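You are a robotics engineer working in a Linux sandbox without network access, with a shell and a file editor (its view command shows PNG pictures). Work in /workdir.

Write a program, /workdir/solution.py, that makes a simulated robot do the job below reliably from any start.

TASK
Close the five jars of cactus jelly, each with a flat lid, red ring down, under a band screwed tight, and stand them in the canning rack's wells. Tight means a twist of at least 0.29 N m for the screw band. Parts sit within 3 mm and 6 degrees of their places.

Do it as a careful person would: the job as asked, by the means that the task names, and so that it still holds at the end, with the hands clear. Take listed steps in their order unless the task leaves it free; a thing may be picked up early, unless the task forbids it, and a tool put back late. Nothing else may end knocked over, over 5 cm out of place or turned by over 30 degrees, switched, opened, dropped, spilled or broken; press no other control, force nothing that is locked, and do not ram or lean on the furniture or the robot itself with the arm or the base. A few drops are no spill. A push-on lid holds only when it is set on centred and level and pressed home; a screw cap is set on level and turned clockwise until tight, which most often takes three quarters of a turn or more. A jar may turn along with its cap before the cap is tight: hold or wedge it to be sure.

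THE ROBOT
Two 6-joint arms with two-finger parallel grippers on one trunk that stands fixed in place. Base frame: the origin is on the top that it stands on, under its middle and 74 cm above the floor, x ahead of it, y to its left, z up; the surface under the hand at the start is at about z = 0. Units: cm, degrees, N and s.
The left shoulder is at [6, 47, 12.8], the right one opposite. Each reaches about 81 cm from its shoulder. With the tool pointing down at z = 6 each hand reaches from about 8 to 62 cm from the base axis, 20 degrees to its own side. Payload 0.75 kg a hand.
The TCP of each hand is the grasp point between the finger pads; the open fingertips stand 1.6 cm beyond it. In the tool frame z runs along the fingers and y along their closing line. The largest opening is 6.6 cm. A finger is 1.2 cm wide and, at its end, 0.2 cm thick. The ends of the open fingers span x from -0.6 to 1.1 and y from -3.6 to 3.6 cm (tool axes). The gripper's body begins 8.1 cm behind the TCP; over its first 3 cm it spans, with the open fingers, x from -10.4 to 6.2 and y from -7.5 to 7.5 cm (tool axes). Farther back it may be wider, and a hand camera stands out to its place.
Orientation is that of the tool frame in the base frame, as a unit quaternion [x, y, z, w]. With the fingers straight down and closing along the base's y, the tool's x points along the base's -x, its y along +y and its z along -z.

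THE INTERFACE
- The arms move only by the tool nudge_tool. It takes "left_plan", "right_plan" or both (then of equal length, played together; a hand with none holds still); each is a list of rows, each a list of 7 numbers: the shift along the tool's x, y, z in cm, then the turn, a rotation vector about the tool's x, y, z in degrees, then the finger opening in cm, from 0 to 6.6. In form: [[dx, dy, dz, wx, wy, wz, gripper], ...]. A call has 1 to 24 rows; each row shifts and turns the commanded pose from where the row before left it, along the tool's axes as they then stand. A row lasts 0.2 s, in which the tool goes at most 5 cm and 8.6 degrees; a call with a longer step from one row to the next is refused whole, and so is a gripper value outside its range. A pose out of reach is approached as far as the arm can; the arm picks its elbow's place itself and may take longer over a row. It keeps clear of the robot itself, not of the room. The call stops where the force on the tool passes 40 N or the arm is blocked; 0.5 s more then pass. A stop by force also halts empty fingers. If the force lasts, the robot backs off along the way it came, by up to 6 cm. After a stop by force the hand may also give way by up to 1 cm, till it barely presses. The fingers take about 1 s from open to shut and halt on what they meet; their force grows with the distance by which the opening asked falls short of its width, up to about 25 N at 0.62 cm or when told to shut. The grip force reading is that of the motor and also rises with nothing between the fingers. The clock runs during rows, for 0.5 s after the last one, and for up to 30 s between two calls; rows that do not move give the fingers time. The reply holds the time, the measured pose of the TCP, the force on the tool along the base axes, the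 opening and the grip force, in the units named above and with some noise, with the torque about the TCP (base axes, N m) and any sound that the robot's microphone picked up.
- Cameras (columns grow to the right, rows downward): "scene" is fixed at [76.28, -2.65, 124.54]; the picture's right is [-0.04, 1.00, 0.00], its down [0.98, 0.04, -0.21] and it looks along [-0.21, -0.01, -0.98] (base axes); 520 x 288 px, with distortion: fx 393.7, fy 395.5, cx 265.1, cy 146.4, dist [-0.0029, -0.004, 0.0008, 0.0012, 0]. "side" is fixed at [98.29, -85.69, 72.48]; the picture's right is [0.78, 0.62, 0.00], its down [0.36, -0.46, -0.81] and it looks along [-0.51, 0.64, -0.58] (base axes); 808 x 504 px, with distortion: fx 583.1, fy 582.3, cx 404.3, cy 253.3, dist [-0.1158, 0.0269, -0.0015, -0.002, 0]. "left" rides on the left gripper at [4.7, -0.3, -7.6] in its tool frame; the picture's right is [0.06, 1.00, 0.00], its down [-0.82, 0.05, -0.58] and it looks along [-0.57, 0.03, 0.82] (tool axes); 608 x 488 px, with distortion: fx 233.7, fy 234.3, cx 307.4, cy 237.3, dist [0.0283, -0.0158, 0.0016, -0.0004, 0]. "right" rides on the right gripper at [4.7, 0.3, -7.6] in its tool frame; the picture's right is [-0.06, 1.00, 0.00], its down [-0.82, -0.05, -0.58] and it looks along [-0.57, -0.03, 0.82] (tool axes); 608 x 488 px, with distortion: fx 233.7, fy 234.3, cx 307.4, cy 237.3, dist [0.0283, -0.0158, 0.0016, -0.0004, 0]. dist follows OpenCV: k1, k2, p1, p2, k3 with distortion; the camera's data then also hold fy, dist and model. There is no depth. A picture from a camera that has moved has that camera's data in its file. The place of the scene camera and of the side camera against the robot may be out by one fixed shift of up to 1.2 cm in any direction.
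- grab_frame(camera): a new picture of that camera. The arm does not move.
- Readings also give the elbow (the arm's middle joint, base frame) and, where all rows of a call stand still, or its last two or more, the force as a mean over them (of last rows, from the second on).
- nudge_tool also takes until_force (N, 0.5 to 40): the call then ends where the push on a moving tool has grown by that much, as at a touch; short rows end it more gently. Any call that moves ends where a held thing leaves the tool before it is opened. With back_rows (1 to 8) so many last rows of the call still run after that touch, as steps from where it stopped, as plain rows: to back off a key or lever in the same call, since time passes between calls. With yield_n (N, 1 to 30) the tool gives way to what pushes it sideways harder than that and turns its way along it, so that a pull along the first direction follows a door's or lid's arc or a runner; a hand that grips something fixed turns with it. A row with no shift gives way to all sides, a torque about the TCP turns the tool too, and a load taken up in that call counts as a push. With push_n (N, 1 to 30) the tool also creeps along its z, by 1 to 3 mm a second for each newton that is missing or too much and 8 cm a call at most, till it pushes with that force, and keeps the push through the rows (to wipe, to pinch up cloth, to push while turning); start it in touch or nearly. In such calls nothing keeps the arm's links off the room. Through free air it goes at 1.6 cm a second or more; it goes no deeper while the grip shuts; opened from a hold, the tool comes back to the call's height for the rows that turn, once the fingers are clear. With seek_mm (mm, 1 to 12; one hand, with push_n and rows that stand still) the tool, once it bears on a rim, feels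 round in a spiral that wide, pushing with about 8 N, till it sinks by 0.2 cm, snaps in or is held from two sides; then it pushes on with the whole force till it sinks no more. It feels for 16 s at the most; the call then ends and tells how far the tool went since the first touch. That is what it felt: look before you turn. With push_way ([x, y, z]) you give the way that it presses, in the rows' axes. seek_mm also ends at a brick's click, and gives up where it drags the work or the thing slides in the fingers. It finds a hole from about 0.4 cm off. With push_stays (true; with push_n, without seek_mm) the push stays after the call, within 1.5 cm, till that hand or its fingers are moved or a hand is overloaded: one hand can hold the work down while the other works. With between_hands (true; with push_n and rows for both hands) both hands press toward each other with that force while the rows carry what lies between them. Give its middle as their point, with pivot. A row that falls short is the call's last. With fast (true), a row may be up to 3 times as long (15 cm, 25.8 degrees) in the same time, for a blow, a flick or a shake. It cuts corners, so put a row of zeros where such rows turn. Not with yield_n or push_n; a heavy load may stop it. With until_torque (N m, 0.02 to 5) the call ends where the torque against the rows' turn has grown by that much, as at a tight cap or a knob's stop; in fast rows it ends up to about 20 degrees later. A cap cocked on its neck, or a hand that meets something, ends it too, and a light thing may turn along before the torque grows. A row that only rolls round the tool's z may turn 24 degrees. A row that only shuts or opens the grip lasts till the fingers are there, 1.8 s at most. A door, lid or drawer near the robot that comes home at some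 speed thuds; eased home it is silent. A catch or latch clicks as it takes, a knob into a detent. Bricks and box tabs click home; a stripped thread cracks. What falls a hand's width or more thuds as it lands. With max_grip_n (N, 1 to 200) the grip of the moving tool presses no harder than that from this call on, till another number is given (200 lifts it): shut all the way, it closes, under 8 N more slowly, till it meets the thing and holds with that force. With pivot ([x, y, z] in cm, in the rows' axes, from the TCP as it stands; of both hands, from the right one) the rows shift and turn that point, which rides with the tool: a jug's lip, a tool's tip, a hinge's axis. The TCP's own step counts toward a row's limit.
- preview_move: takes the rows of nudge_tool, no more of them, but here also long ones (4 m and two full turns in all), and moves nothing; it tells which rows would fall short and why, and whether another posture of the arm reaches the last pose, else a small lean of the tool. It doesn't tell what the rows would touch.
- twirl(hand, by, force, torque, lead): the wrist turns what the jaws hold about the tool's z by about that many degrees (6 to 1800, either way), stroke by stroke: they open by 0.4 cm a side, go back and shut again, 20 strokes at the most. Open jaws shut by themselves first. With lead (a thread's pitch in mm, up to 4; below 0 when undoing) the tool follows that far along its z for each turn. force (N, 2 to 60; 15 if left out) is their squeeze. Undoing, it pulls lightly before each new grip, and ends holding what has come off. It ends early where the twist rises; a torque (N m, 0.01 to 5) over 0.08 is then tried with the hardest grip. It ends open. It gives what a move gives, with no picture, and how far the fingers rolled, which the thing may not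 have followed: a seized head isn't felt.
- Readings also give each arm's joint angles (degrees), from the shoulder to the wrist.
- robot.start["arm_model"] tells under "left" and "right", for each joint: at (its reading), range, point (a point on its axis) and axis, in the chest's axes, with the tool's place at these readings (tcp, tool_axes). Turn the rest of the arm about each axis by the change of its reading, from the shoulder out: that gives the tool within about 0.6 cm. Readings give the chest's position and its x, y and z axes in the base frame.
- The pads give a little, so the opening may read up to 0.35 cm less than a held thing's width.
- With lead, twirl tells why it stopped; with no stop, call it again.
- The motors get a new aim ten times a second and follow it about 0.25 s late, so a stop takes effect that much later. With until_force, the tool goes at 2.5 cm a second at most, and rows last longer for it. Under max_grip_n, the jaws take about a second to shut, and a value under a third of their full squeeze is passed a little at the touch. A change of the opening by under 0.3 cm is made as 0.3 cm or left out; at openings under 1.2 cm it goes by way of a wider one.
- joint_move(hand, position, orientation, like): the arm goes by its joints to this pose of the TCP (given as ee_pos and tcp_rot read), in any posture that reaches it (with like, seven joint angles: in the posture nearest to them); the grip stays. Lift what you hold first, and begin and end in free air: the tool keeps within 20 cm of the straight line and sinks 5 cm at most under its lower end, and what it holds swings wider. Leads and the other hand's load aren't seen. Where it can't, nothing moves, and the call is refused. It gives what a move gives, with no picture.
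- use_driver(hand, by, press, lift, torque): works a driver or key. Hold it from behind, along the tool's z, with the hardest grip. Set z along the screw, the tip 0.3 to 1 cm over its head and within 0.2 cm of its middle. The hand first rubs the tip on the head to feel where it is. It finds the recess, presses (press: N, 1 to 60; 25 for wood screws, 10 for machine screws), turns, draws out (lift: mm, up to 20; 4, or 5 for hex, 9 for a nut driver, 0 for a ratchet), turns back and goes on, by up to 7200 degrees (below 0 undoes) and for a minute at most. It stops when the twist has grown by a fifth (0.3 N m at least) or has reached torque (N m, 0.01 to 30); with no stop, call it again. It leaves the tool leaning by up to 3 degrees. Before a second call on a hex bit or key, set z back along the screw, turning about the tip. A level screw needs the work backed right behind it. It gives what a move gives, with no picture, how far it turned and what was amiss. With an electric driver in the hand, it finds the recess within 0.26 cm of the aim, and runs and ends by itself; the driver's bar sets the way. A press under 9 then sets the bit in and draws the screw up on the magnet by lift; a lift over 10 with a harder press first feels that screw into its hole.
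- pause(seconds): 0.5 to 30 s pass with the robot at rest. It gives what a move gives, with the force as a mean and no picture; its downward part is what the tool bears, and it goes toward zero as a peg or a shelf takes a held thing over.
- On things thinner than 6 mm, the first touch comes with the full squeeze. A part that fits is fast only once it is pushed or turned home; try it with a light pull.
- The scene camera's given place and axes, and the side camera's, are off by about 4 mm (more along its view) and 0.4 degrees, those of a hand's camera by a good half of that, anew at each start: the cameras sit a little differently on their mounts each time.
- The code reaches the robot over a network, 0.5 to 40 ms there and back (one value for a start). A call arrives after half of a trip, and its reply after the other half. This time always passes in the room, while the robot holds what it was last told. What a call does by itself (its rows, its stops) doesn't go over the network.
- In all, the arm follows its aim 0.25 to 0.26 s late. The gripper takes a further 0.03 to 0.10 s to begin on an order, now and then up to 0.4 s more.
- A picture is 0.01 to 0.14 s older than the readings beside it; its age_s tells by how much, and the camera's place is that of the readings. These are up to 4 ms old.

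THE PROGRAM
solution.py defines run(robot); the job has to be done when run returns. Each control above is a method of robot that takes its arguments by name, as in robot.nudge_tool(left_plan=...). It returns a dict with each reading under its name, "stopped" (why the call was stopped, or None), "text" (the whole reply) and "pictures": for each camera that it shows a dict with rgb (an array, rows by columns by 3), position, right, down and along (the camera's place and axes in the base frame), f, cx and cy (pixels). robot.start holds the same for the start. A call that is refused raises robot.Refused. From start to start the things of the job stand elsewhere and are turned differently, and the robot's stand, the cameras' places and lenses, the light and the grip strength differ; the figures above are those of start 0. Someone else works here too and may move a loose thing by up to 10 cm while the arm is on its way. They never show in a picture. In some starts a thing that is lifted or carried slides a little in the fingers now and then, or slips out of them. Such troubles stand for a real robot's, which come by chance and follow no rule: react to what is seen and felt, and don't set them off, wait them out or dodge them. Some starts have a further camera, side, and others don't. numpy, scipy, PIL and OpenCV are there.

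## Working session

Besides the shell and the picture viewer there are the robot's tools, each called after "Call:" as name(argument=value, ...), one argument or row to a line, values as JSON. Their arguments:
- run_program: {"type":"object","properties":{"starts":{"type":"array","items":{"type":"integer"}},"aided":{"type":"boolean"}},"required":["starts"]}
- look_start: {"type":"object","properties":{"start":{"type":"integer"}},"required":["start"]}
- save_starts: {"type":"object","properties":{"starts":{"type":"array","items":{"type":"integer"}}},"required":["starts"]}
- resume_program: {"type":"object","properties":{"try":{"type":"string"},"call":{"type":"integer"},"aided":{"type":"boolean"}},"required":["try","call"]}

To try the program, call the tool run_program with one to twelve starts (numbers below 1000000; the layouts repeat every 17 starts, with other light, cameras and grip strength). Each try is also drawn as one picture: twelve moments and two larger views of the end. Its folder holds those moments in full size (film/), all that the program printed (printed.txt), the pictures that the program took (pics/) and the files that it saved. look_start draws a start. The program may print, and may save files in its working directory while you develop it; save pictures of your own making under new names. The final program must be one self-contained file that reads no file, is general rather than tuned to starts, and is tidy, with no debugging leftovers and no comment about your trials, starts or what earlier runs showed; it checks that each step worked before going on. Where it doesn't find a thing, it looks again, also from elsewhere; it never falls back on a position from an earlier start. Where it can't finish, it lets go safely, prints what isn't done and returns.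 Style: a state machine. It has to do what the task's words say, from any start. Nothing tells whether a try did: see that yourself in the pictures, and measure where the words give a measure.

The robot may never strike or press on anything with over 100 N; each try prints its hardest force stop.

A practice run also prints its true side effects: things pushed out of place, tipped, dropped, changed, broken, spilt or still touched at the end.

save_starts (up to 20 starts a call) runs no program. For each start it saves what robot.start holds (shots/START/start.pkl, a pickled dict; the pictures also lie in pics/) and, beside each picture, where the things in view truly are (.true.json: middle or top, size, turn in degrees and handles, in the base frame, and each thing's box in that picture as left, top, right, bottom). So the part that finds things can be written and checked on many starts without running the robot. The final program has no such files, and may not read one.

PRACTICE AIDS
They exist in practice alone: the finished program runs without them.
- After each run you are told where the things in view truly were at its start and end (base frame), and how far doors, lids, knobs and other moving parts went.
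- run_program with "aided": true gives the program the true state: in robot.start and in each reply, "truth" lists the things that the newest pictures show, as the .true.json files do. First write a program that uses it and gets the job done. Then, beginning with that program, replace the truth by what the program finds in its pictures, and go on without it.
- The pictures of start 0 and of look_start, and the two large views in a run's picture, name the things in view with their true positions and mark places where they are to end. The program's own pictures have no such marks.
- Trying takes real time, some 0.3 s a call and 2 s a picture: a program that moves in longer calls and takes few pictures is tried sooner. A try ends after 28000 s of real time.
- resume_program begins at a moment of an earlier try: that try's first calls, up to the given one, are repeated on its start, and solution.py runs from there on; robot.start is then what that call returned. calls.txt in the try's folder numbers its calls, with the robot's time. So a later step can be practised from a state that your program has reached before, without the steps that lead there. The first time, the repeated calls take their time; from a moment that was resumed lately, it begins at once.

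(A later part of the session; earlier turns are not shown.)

```bash
cd /workdir && cat src/c_arm.py
```

```text
# ---------------------------------------------------------------- the arms

OPEN = 6.6
JOINTS = [0, 1, 3, 4, 5, 6]
BACKLASH = np.array([0.25, 0.2, 0.56, 0.1, 0.16, 0.33])
SOFTNESS = np.array([0.23, 0.23, 0.25, 0.0, 0.0, 0.0])  # degrees per N m
# How far off the readings may be: joint zeros (degrees), the arm's foot, the tool's place (cm) and its turn.
ERROR_SPREAD = np.array([0.01, 1.0, 1.0, 3.0, 3.0, 3.0, 0.01, 0.01, 0.5, 0.3, 0.3, 0.3, 0.4, 0.4, 0.4])


# The hand's bulk in the tool frame: rail, mount, camera and wrist, and one finger counted from its pad.
PALM = np.vstack([box((-2.5, 2.5), (-7.5, 7.5), (-8.1, -11.1)), box((-10.4, -6.0), (-2.2, 2.2), (-8.0, -12.0)),
                  box((3.2, 6.2), (-1.8, 1.8), (-7.6, -11.0)), box((-2.5, 2.5), (-2.5, 2.5), (-11.1, -22.5))])
FINGER = np.vstack([box((-2.0, 2.35), (0.75, 4.3), (-3.3, -6.5)), box((-1.1, 1.5), (0.3, 1.5), (-1.0, -1.4)),
                    box((TIP_FRONT, TIP_BACK), (0.0, TIP_THICK), (TIP_Z - 0.1, TIP_Z))])
CORNER, PAD = np.array([TIP_FRONT, 0.0, TIP_Z]), np.array([0.4, 0.0, TIP_Z])
BERTH = 2.0  # the room that the arms like to keep round them


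class Link:
    """The robot and its newest readings."""

    def __init__(self, robot):
        self.robot, self.reading = robot, robot.start
        self.count = 0  # DEV
        self.truth = robot.start.get("truth")  # DEV

    def call(self, name, **arguments):
        self.count += 1  # DEV
        try:
            reply = getattr(self.robot, name)(**arguments)
        except self.robot.Refused as refusal:
            raise Trouble(f"the robot refused a call ({refusal})") from refusal
        if "left_ee_pos" in reply:
            self.reading = reply
        self.truth = reply.get("truth") or self.truth  # DEV
        return reply


class Linkage:
    """An arm's kinematics, and the errors of its readings as far as its camera has shown them."""

    def __init__(self, start, hand):
        model, chest, origin = start["arm_model"][hand], np.array(start["chest axes"]).T, start["chest position"]
        self.zero, self.limits = np.array(model["at"])[JOINTS], np.array(model["range"])[JOINTS]
        self.points = np.array(model["point"])[JOINTS] @ chest.T + origin
        self.axes = unit(np.array(model["axis"])[JOINTS] @ chest.T)
        u, _, v = np.linalg.svd(chest @ np.array(model["tool_axes"]).T)
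        self.tool = chest @ model["tcp"] + origin, u @ v
        self.error = np.zeros(len(ERROR_SPREAD))
        self.sightings = []

    def chain(self, q):
        """The tool's pose as it is read at these angles, and each joint's place and axis."""
        rotation, shift, points, axes = np.eye(3), np.zeros(3), [], []
        for point, axis, angle in zip(self.points, self.axes, q - self.zero):
            points.append(rotation @ point + shift)
            axes.append(rotation @ axis)
            joint = turn(axis, angle)
            rotation, shift = rotation @ joint, shift + rotation @ (point - joint @ point)
        return rotation @ self.tool[0] + shift, rotation @ self.tool[1], np.array(points), np.array(axes)

    def true_chain(self, q):
        p, r, points, axes = self.chain(q + self.error[:6])
        foot, shift, twist = self.error[6:].reshape(3, 3)
        return p + foot + r @ shift, r @ to_matrix(twist), points + foot, axes

    @staticmethod
    def jacobian(point, points, axes):
        return np.vstack([cross(axes, point - points).T * RADIAN, axes.T])

    def angles(self, reading, hand):
        """The joint angles, refined by the finer readings of the tool and the elbow."""
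        rough = np.array(reading[hand + "_joint angles"])[JOINTS]
        p, r, points, axes = self.chain(rough)
        elbow = self.jacobian(points[2], points, axes)[:3] * [1, 1, 0, 0, 0, 0]
        seen = Rotation.from_quat(reading[hand + "_tcp_rot"]).as_matrix()
        misfit = np.r_[reading[hand + "_ee_pos"] - p, to_vector(seen @ r.T), reading[hand + "_elbow"] - points[2]]
        weight = 1 / np.repeat([0.01, 0.04, 0.015, 0.04, 0.04], 3)
        rows = np.vstack([self.jacobian(p, points, axes), elbow, np.eye(6)]) * weight[:, None]
        return rough + np.linalg.lstsq(rows, np.r_[misfit, np.zeros(6)] * weight, rcond=None)[0]

    def solve(self, p, r, q, point=np.zeros(3)):
        """Angles near q for a true pose, and the miss. With a straight wrist it may turn round the tool's point."""
        q, goal = np.array(q, float), p + r @ point
        weight = np.array([50, 50, 50, 5, 5, 0.5])
        for _ in range(40):
            at, axes_now, points, axes = self.true_chain(q)
            at = at + axes_now @ point
            misfit = np.r_[goal - at, to_vector(r @ axes_now.T)]
            calm = np.eye(6)[3] * max(np.cos(q[4] * RADIAN), 0) ** 16 / 6
            rows = np.vstack([self.jacobian(at, points, axes) * weight[:, None], calm, 0.02 * np.eye(6)])
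            step = np.linalg.lstsq(rows, np.r_[misfit * weight, -calm @ q, np.zeros(6)], rcond=None)[0]
            q = np.clip(q + step / max(1, np.abs(step).max() / 15), *(self.limits + [3, -3]).T)
            if np.abs(step).max() < 0.005:
                break
        return q, size(misfit * [1, 1, 1, 0.1, 0.1, 0.02])

    def calibrate(self):
        """Finds the errors under which all sightings of each part agree, with level tops at their usual heights."""
        heights = dict(sighting[1:3] for sighting in self.sightings)
        keys, count, places = list(heights), len(self.error), {}
        for slack in (10.0, 4.0, 2.0, 2.0, 2.0):
            chains = {q: self.true_chain(np.array(q)) for q in {sighting[0] for sighting in self.sightings}}
            basis, rows, misfits = np.eye(count + 3 * len(keys)), [], []
            for q, key, _, eye, centre, normal in self.sightings:
                p, r, points, axes = chains[q]
                at, up, sight, column = p + r @ centre, r @ normal, r @ (centre - eye), count + 3 * keys.index(key)
                row, weight = np.zeros((5, len(basis))), np.eye(5) / 0.05
                row[:3, :count] = np.c_[self.jacobian(at, points, axes)[:3], np.eye(3), r, cross(r.T, at - p).T * RADIAN]
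                row[3:, :count] = np.c_[cross(axes, up).T, np.zeros((3, 6)), cross(r.T, up).T][:2] * RADIAN
                row[:3, column:column + 3] = -np.eye(3)
                far = max(size(sight), 15)
                weight[:3, :3] = np.vstack([spokes(unit(sight), 4)[:2] / (0.0025 * far), unit(sight) / (0.0007 * far ** 2)])
                rows.append(weight @ row)
                misfits.append(weight @ np.r_[places.setdefault(key, at) - at, -up[:2]])
            rows = np.vstack([*rows, basis[count + 2::3] / 0.1])
            misfits = np.concatenate([*misfits, [(heights[key] - places[key][2]) / 0.1 for key in keys]])
            weighted, prior = rows.T / (1 + (misfits / slack) ** 2), basis[:count] / ERROR_SPREAD[:, None]
            step = np.linalg.solve(weighted @ rows + prior.T @ prior, weighted @ misfits - prior.T @ (self.error / ERROR_SPREAD))
            self.error = self.error + step[:count]
            places = {key: places[key] + shift for key, shift in zip(keys, step[count:].reshape(-1, 3))}
        self.fitness = np.median(np.abs(misfits[:5 * len(self.sightings)].reshape(-1, 5)), 0)  # DEV
        return places


class Arm:
    """Moves one hand by true poses, making up for the joints' friction, and takes its pictures."""

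    def __init__(self, link, hand, room):
        start = link.robot.start
        self.link, self.hand, self.room, self.model = link, hand, room, Linkage(start, hand)
        self.shoulder, self.opening, self.load, self.held = self.model.points[1], OPEN, 0.0, None
        self.known, self.camera_errors, self.astray = (None, None), [], False
        self.restart()
        p, r = self.model.chain(self.q)[:2]
        mounted = Shot(start["pictures"][hand])
        mounted.move(-r.T @ p, r.T)
        self.mount = mounted.origin, mounted.axes

    def read(self, name):
        return np.array(self.link.reading[f"{self.hand}_{name}"])

    @property
    def q(self):
        if self.known[0] is not self.link.reading:
            self.known = self.link.reading, self.model.angles(self.link.reading, self.hand)
        return self.known[1]

    @property
    def pose(self):
        return self.model.true_chain(self.q)[:2]

    @property
    def width(self):
        return float(self.read("gripper_width"))

    @property
    def carried(self):
        return self.held.moved(*self.pose)

    def hold(self, part):
        p, r = self.pose
        self.held = part.moved(-r.T @ p, r.T)

    def restart(self):
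        """After a stop the robot's command is where the tool stands."""
        self.command, self.bias, self.aim = self.model.chain(self.q)[:2], np.zeros(6), self.pose

    def facing(self, p):
        return bearing(np.asarray(p) - self.shoulder)

    def play(self, rows):
        for first in range(0, len(rows), 24):
            plan = [[float(v) for v in row] for row in rows[first:first + 24]]
            reply = self.link.call("nudge_tool", **{self.hand + "_plan": plan})
            self.astray = self.astray or any("out of reach" in name for name in reply)
            if any("out of reach" in name for name in reply): print("  !", self.link.count, [v for k, v in reply.items() if "reach" in k])  # DEV
            if reply["stopped"]:
                self.restart()
                raise Trouble(reply["stopped"].split(";")[0])

    def send(self, commands):
        """Commands one set of joint angles after the other."""
        rows = []
        for command in commands:
            (p0, r0), (p, r) = self.command, self.model.chain(command)[:2]
            spin = to_vector(r0.T @ r)
            n = int(max(1, np.ceil(size(p - p0) / 4.9), np.ceil(size(spin) / 8.5)))
            rows += [[*((r0 @ to_matrix(spin * i / n)).T @ (p - p0) / n), *(spin / n), self.opening] for i in range(n)]
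            self.command = p, r
        self.play(rows)

    def lead(self, q, way, push=0.0):
        """How far the joints' command has to be ahead for them to move this way and push down with this force."""
        p, r, points, axes = self.model.chain(q)
        levers = [self.model.jacobian(at, points, axes)[2] / RADIAN / 100 for at in (p, points[2], points[4], p - 10 * r[:, 2])]
        torque = levers[0] * (self.load - push)
        burden = np.eye(6)[1] * (sum(levers[1:]) + 0.12 * torque)
        sag = 1.25 * burden + 0.9 * np.eye(6)[1] + SOFTNESS * torque * [1, 0.35, 1, 1, 1, 1]
        return self.bias + sag + way * (BACKLASH + 0.5 * np.abs(burden))

    def track(self, path, learn=True):
        """Follows joint angles; each joint is led by its backlash, in the way that it is moving."""
        path = np.vstack([self.q, path])
        ways = np.clip(np.diff(path, axis=0) * (len(path) - 1) / 0.06, -1, 1)
        commands = [q + self.lead(q, way) for q, way in zip(path, np.vstack([ways[0], ways]))]
        self.send(commands[int(len(ways) == 1):])
        if learn:
            miss = path[-1] - self.q
            self.bias = np.clip(self.bias + (abs(ways[-1]) > 0.9) * np.where(abs(miss) > 0.25, 0.8, 0.5) * miss, -2.5, 2.5)

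    def put(self, point, at, r=None, step=2.0, spin_step=6.0, exact=None, learn=True):
        """Takes a point of the tool straight to a place, and to within exact cm if that is given."""
        q, (p0, r0), r = self.q, self.pose, self.aim[1] if r is None else r
        spin, first, path = to_vector(r0.T @ r), p0 + r0 @ point, []
        n = int(max(1, np.ceil(size(at - first) / step), np.ceil(size(spin) / spin_step)))
        for share in np.arange(1, n + 1) / n:
            axes = r0 @ to_matrix(spin * share)
            q, miss = self.model.solve(first + share * (at - first) - axes @ point, axes, q, point)
            if miss > (0.4 if share == 1 else 2.0):
                raise Trouble(f"the {self.hand} hand does not reach {at.round()}")
            path.append(q)
        self.track(path, learn)
        self.aim = at - r @ point, r
        if exact:
            self.settle(point, exact)

    def shift(self, by, **options):
        self.put(PAD, self.aim[0] + self.aim[1] @ PAD + by, **options)

    def settle(self, point, exact):
        """Trims the pose with as few joints as will do, since each joint that moves lands a little off."""
        weight, before = 1 / np.repeat([0.03, 0.4], 3), np.inf
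        for _ in range(5):
            p, r, points, axes = self.model.true_chain(self.q)
            goal_p, goal_r = self.model.true_chain(self.model.solve(*self.aim, self.q, point)[0])[:2]
            misfit = np.r_[goal_p + goal_r @ point - p - r @ point, to_vector(goal_r @ r.T)]
            if size(misfit[:3]) < exact and size(misfit[3:]) < 1 or size(misfit[:3]) > max(0.3, 0.85 * before):
                return
            before, choices = size(misfit[:3]), []
            for base, shoulder, elbow, roll in itertools.product((0, 1), repeat=4):
                rows = self.model.jacobian(p + r @ point, points, axes) * weight[:, None] * [base, shoulder, elbow, 1, 1, roll]
                step = np.linalg.solve(rows.T @ rows + 0.3 * np.eye(6), rows.T @ (misfit * weight))
                cost = size(rows @ step - misfit * weight) ** 2 + size(0.08 * rows) ** 2 + 0.3 * step @ step
                choices.append((cost, step))
            self.track([self.q + min(choices, key=lambda choice: choice[0])[1]])

    def posture(self, point, at, r, near=None):
        """Joint angles, elbow up and not stretched, that put a point of the tool at a place; None if there are none."""
        if near is None:
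            base = self.model.zero[0] + self.model.axes[0, 2] * (self.facing(at) - self.facing(self.model.tool[0]))
            near = [base, 10, 80, 0, 90 - angle_between(r[:, 2], -UP), 0]
        q, miss = self.model.solve(at - r @ point, r, near, point)
        return q if miss < 0.25 and q[2] > 27 else None

    def bulk(self, q):
        """Points that fill the forearm, the hand and what it holds."""
        p, r, points, axes = self.model.true_chain(q)
        finger = FINGER + [0, self.opening / 2, 0]
        tool = np.vstack([PALM, finger, finger * [1, -1, 1], *([self.held.outline()] if self.held else [])])
        forearm = np.linspace(points[2], points[4], 12)[:, None] + 2.5 * spokes(axes[3], 6)
        return np.vstack([p + tool @ r.T, *forearm])

    def room_at(self, q, spare=()):
        return -np.inf if q is None else self.room.distance(self.bulk(q), spare)

    def raised(self, q, level):
        """The posture lifted, and drawn in as far as it must be, till the hand is above a level."""
        (p, r), rise = self.model.true_chain(q)[:2], level - self.bulk(q)[:, 2].min()
        for pull in (0.0, 0.3, 0.6, 1.0) if rise > 0 else ():
            lifted = self.posture(np.zeros(3), p + rise * (UP - pull * heading(self.facing(p))), r, q)
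            if lifted is not None:
                return lifted
        return q

    def stages(self, q0, q1, step):
        """Into how many steps of this length the move between two postures falls."""
        (p0, r0), (p1, r1) = self.model.true_chain(q0)[:2], self.model.true_chain(q1)[:2]
        spin = max(size(to_vector(r0.T @ r1)), np.abs(q1 - q0).max())
        return int(np.ceil(max(size(p1 - p0) / step, spin / (1.8 * step))))

    def route(self, start, goal, spare):
        """The lowest way between two postures that has room, as the postures at its corners."""
        routes = []
        for level in (0.0, 5.0, 9.0, 13.5, 17.0, 22.0, 29.0):
            corners = [start, self.raised(start, level), self.raised(goal, level), goal]
            path = np.vstack([np.linspace(a, b, self.stages(a, b, 2.5) + 1) for a, b in zip(corners, corners[1:])])
            gaps = np.array([self.room_at(q, spare) for q in path])
            steps = 0.4 * np.arange(len(path)) - 0.6
            wanted = np.minimum(BERTH, np.minimum(gaps[0] + steps, gaps[-1] + steps[::-1]))
            routes.append((np.min(gaps - wanted), corners))
            if routes[-1][0] >= 0:
                break
        spare_room, corners = max(routes, key=lambda route: route[0])
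        if spare_room < 0: print("  ! tight route", self.hand, round(spare_room, 2))  # DEV
        if spare_room < -BERTH:
            raise Trouble(f"there is no free way for the {self.hand} arm")
        return corners

    def travel(self, point, at, r, spare=(), exact=None):
        """Takes a point of the tool to a place, round what is in the way, starting and stopping gently."""
        goal = self.posture(point, at, r)
        if goal is None:
            raise Trouble(f"the {self.hand} hand does not reach {at.round()}")
        if self.astray:
            self.astray = False
            self.link.call("joint_move", hand=self.hand, position=self.read("ee_pos").tolist(),
                           orientation=self.read("tcp_rot").tolist(), like=self.read("joint angles").tolist())
            self.restart()
        corners = self.route(self.q, goal, spare)
        for a, b in zip(corners, corners[1:]):
            count = self.stages(a, b, 2.0 if self.load else 3.5)
            stops = np.linspace(a, b, int(np.ceil(count / 19)) + 1)
            for first, last in zip(stops, stops[1:]):
                speeds = np.r_[0.3, 0.7, np.ones(int(np.ceil(count / (len(stops) - 1))) - 1), 0.6, 0.25]
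                self.track(first + np.outer(np.cumsum(speeds) / speeds.sum(), last - first))
        self.aim = at - r @ point, r
        if exact:
            self.settle(point, exact)

    def view(self, place, distance, pitch, roll=0.0, yaw=0.0, study_fingers=False):
        """A picture of a place from this distance; the hand leans out farther where it must."""
        point = np.array([4.7 - 0.14 * distance, 0.0, 0.99 * distance - 7.6])
        for more in range(0, 50, 7):
            r = attitude(self.facing(place) + yaw, pitch + more, roll)
            if self.room_at(self.posture(point, place, r)) > 0.5 * BERTH:
                self.travel(point, place, r)
                return self.look(study_fingers)
        raise Trouble(f"the {self.hand} camera gets no view of {place.round()}")

    def park(self):
        """Draws the hand back above the arm's own side of the top."""
        at = at_height(self.shoulder, 24.0) + 30.0 * EX
        self.travel(PAD, at, attitude(0.0, 15.0))

    def fingers(self, opening):
        if opening < OPEN or min(self.opening, self.width + 0.03) < OPEN:
            self.opening = opening
            self.play([[0, 0, 0, 0, 0, 0, opening]])
        return self.width

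    def let_go(self, opening=OPEN):
        self.held, self.load = None, 0.0
        self.fingers(opening)

    def look(self, study_fingers=False):
        """A picture of the hand camera, placed in the true frame."""
        shot = Shot(self.link.call("grab_frame", camera=self.hand)["pictures"][self.hand])
        r = shot.axes.T @ self.mount[1]
        p, (at, axes_now, points, axes) = shot.origin - r @ self.mount[0], self.model.chain(self.q)
        rows, drift = self.model.jacobian(at, points, axes), np.r_[p - at, to_vector(r @ axes_now.T)]
        shot.q = self.q + np.linalg.solve(rows.T @ rows + 0.01 * np.eye(6), rows.T @ drift)
        shot.origin, shot.axes = self.mount
        if study_fingers:
            self.camera_errors.append(camera_error(shot, self.width, np.zeros(3)))
        best = sorted(self.camera_errors, key=lambda error: -error[1])[:5]
        shot.origin = shot.origin + (np.median([error[0] for error in best], 0) if best else 0)
        shot.hide_fingers(np.zeros(3), np.eye(3), self.width)
        shot.tool = np.zeros(3), np.eye(3)
        self.place(shot)
        keep(self, shot)  # DEV
        return shot

    def place(self, shot):
        """Puts a shot where the newest calibration has it."""
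        (p0, r0), (p, r) = shot.tool, self.model.true_chain(shot.q)[:2]
        shot.move(p - r @ r0.T @ p0, r @ r0.T)
        shot.tool = p, r

    def note(self, shot, key, height, seen):
        p, r = shot.tool
        self.model.sightings.append((tuple(shot.q), key, height, (shot.origin - p) @ r, (seen.centre - p) @ r, seen.normal @ r))
```

```bash
cd /workdir && cat src/d_find.py src/e_room.py
```

```text
# ---------------------------------------------------------------- finding the parts

USUAL_TOP = {"lid": 2.58, "band": 2.65, "jar": 10.6}


def kind_by_colour(shot, centre, normal=UP):
    red, _, grey = colour_shares(shot, centre, normal, [0.6, 1.4, 2.1])
    _, gold_rim, grey_rim = colour_shares(shot, centre, normal, [3.0, 3.2, 3.4])
    if gold_rim > 0.35:
        return "band"
    if red > 0.15:
        return "jar"
    return "lid" if min(grey, grey_rim) > 0.5 else None


def parts_in(shot, kinds, height, rough=False):
    """The parts of these kinds that a picture shows with their tops near a height. Rough, while its tilt is unknown."""
    found = []
    for centre, score in zip(*round_things(shot, height, 36)):
        kind, distance = kind_by_colour(shot, centre), size(centre - shot.origin)
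        if score > 0.45 and kind in kinds:
            part = locate(shot, kind, centre, UP, 1.0, 0.1 * distance if rough else 1.6, 8.0)
            if part.quality > 0.35 and part.shown > 0.4:
                found.append(part)
    return found


def on_plane(shot, point, height):
    """Where the line of sight through a point meets a level plane."""
    way = point - shot.origin
    return shot.origin + way * (height - shot.origin[2]) / way[2]


def adjust(arm, shots, kinds):
    """Calibrates an arm by pictures of the parts as they lie."""
    places = {}
    for rough in (True, False):
        arm.model.sightings = []
        for shot in shots:
            arm.place(shot)
            for part in parts_in(shot, kinds, USUAL_TOP[kinds[0]], rough):
                at = on_plane(shot, part.centre, USUAL_TOP[part.kind])
                near = [key for key in places if key[0] == part.kind and apart(places[key], at) < 4.5]
                if part.shown > 0.6 and size(at - shot.origin) < (33 if rough else 38):
                    arm.note(shot, near[0] if near else (part.kind, at.tobytes()), USUAL_TOP[part.kind], part)
            if rough and arm.model.sightings:
                places = arm.model.calibrate()
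    if len(arm.model.sightings) < 6:
        raise Trouble(f"the {arm.hand} camera sees too few parts to be calibrated")
    arm.model.calibrate()


# ---------------------------------------------------------------- the fixtures

CARD_SIZE, CARD_LEAN = (30.4, 42.0), 28.0
MAT_SIZE, MAT_TOP = (32.8, 40.2), 1.0
BOARD_SIZE = (33.0, 27.6)
RACK_RADIUS, RACK_FLOOR = 12.3, 0.8
WELLS, WELL_CIRCLE, WELL_HEIGHT = 5, 8.33, 3.65


class Spot:
    """Where a fixture stands and how it is turned."""

    def __init__(self, x, y, yaw=0.0, quality=0.0):
        self.origin, self.yaw, self.axes, self.quality = np.array([x, y, 0.0]), yaw, turn(UP, yaw), quality

    def world(self, points):
        return np.asarray(points, float) @ self.axes.T + self.origin

    def local(self, points):
        return (np.asarray(points, float) - self.origin) @ self.axes

    def inside(self, point, extent):
        """How far a point lies inside the fixture's edge."""
        return float(np.min(np.array(extent) / 2 - np.abs(self.local(point)[:2])))


def frame_outline(length, width):
    """Points round a rectangle and the outward way at each."""
    run = np.linspace(-0.46, 0.46, 16)[:, None]
    sides = [(sign * a * depth / 2 + run * b * breadth, sign * a + 0 * run)
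             for a, b, depth, breadth in ((EX, EY, length, width), (EY, EX, width, length)) for sign in (1, -1)]
    return np.vstack([side[0] for side in sides]), np.vstack([side[1] for side in sides])


def outline(name):
    if name == "rack":
        return RACK_RADIUS * spokes(UP, 48) + RACK_FLOOR * UP, spokes(UP, 48)
    if name == "card":
        points, outward = frame_outline(*CARD_SIZE)
        lean, low = turn(EY, 90 - CARD_LEAN), points[:, 0] > -0.15 * CARD_SIZE[0]
        return (points[low] - CARD_SIZE[0] / 2 * EX) @ lean.T, outward[low] @ lean.T
    points, outward = frame_outline(*(MAT_SIZE if name == "mat" else BOARD_SIZE))
    return points + MAT_TOP * UP, outward


def fit_outline(shot, name, middle, spans):
    """Finds a pale fixture on the wooden top, by the step in colour round it; spans are x, y and turn."""
    points, outward = outline(name)
    r, g, b = np.moveaxis(cv2.GaussianBlur(shot.image, (0, 0), 0.8), 2, 0)
    warmth = np.where((r + g + b > 130) & (shot.clear > 0), (r - b + 2 * (r - g)) / (r + g + b + 30), np.nan)
    best, spans = np.array(middle, float), np.array(spans, float)
    for step in (1.2, 0.4, 0.15):
        steps = np.array([step, step, 2.5 * step])
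        xs, ys, yaws = (at + gap * np.arange(-(span // gap), span // gap + 1) for at, span, gap in zip(best, spans, steps))
        places, found = np.array(list(itertools.product(xs, ys, [0.0])))[:, None], []
        for yaw in yaws:
            inner, outer = (shot.pick(warmth, shot.project(places + (points + side * (0.3 + step / 2) * outward) @ turn(UP, yaw).T))
                            for side in (-1, 1))
            score = np.mean(np.tanh(np.nan_to_num(outer - inner) / 0.05), 1)
            found.append((score.max(), *places[score.argmax(), 0, :2], yaw))
        quality, *best = max(found)
        spans = np.minimum(spans, 1.5 * steps)
    return Spot(*best, quality)


def wells_of(rack):
    return [rack.world(WELL_CIRCLE * heading(72.0 * k) + WELL_HEIGHT * UP) for k in range(WELLS)]


def find_rack(shot, guess, span):
    """The rack's place by its plate, and its turn by its rings; of the five like turns, the nearest to the guess."""
    x, y = fit_outline(shot, "rack", (*guess.origin[:2], 0.0), (span, span, 0.0)).origin[:2]
    shifts = np.array(list(itertools.product(range(-6, 7, 2), repeat=2)))

    def rings_show(rack):
        drawn = [edge_pixels(shot, edge, well, UP, 40)[1:3] for well in wells_of(rack) for edge in EDGES["well"]]
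        pixels, outward = np.concatenate(drawn, axis=1)
        strength = np.maximum(shot.edge_strength(pixels[:, None] + shifts, outward, GREY, 0, 1.4), 0)
        return np.sum(shot.shows(pixels[:, None] + shifts) * strength / (strength + 4), 0).max()

    return max((Spot(x, y, guess.yaw + yaw) for yaw in np.arange(-36, 36, 1.5)), key=rings_show)


def wells_in(shot, rack, numbers=range(WELLS)):
    """The rings that a picture shows well, by their numbers."""
    seen = {k: locate(shot, "well", wells_of(rack)[k], UP, 0.8, 0.5, 1.0) for k in numbers}
    return {k: well for k, well in seen.items() if well.quality > 0.38 and well.shown > 0.5}


def rack_through(centres, weights, guess):
    """The rack whose wells lie nearest to these centres; a single well leaves its turn as guessed."""
    numbers = list(centres)
    given = np.array([centres[k][:2] for k in numbers])

    def misfit(x):
        gaps = (np.array(wells_of(Spot(*x)))[numbers, :2] - given) * np.array(weights)[:, None]
        return np.r_[gaps.ravel(), 0.02 * (x[2] - guess.yaw)]

    return Spot(*least_squares(misfit, [*guess.origin[:2], guess.yaw], loss="soft_l1", f_scale=0.06).x)


class Room:
    """The fixtures and the loose parts as they were last seen."""

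    def __init__(self, scene):
        self.parts = []
        self.fit(scene)

    def fit(self, scene):
        self.card = fit_outline(scene, "card", (28, -5, 0), (14, 16, 24))
        self.mat = fit_outline(scene, "mat", (52, 28, 0), (14, 14, 15))
        self.board = fit_outline(scene, "board", (52, -40, 0), (14, 14, 15))
        self.rack = fit_outline(scene, "rack", (50, -5, 0), (20, 20, 0))

    def floor(self, point):
        """The height of the surface under a point."""
        if max(self.mat.inside(point, MAT_SIZE), self.board.inside(point, BOARD_SIZE)) > 0:
            return MAT_TOP
        return RACK_FLOOR if apart(point, self.rack.origin) < RACK_RADIUS else 0.0

    def distance(self, points, spare=()):
        """The least distance of these points from the card, the rack and the parts, but for the spared ones."""
        half = np.array([*CARD_SIZE, 6.0]) / 2
        gaps = [beyond(np.abs(self.card.local(points) @ turn(EY, 90 - CARD_LEAN) + half * [1, 0, 1]) - half)]
        gaps += [part.distance(points) for part in self.parts if part not in spare]
        if self.rack not in spare:
            gaps.append(Part("rack", at_height(self.rack.origin, BULK["rack"][1])).distance(points))
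        return float(np.min(gaps))

    def hide_card(self, shot):
        """Its drawings of bands and jars are not to be taken for parts."""
        points = self.card.world(box((-CARD_SIZE[0], 0), np.array([-0.5, 0.5]) * CARD_SIZE[1], (0, 0)) @ turn(EY, 90 - CARD_LEAN).T)
        ahead = points[unit(points - shot.origin) @ shot.axes[2] > 0.45]
        if len(ahead) > 2:
            shot.hide(ahead, 2)

    def of_kind(self, *kinds):
        return [part for part in self.parts if part.kind in kinds]

    def forget(self, *parts):
        self.parts = [part for part in self.parts if part not in parts]

    def learn(self, part):
        """Takes note of a part, in place of whatever was known to be there."""
        self.forget(*[known for known in self.parts if apart(known.centre + known.foot, part.centre + part.foot) < 2 * 3.5])
        self.parts.append(part)
        return part
```

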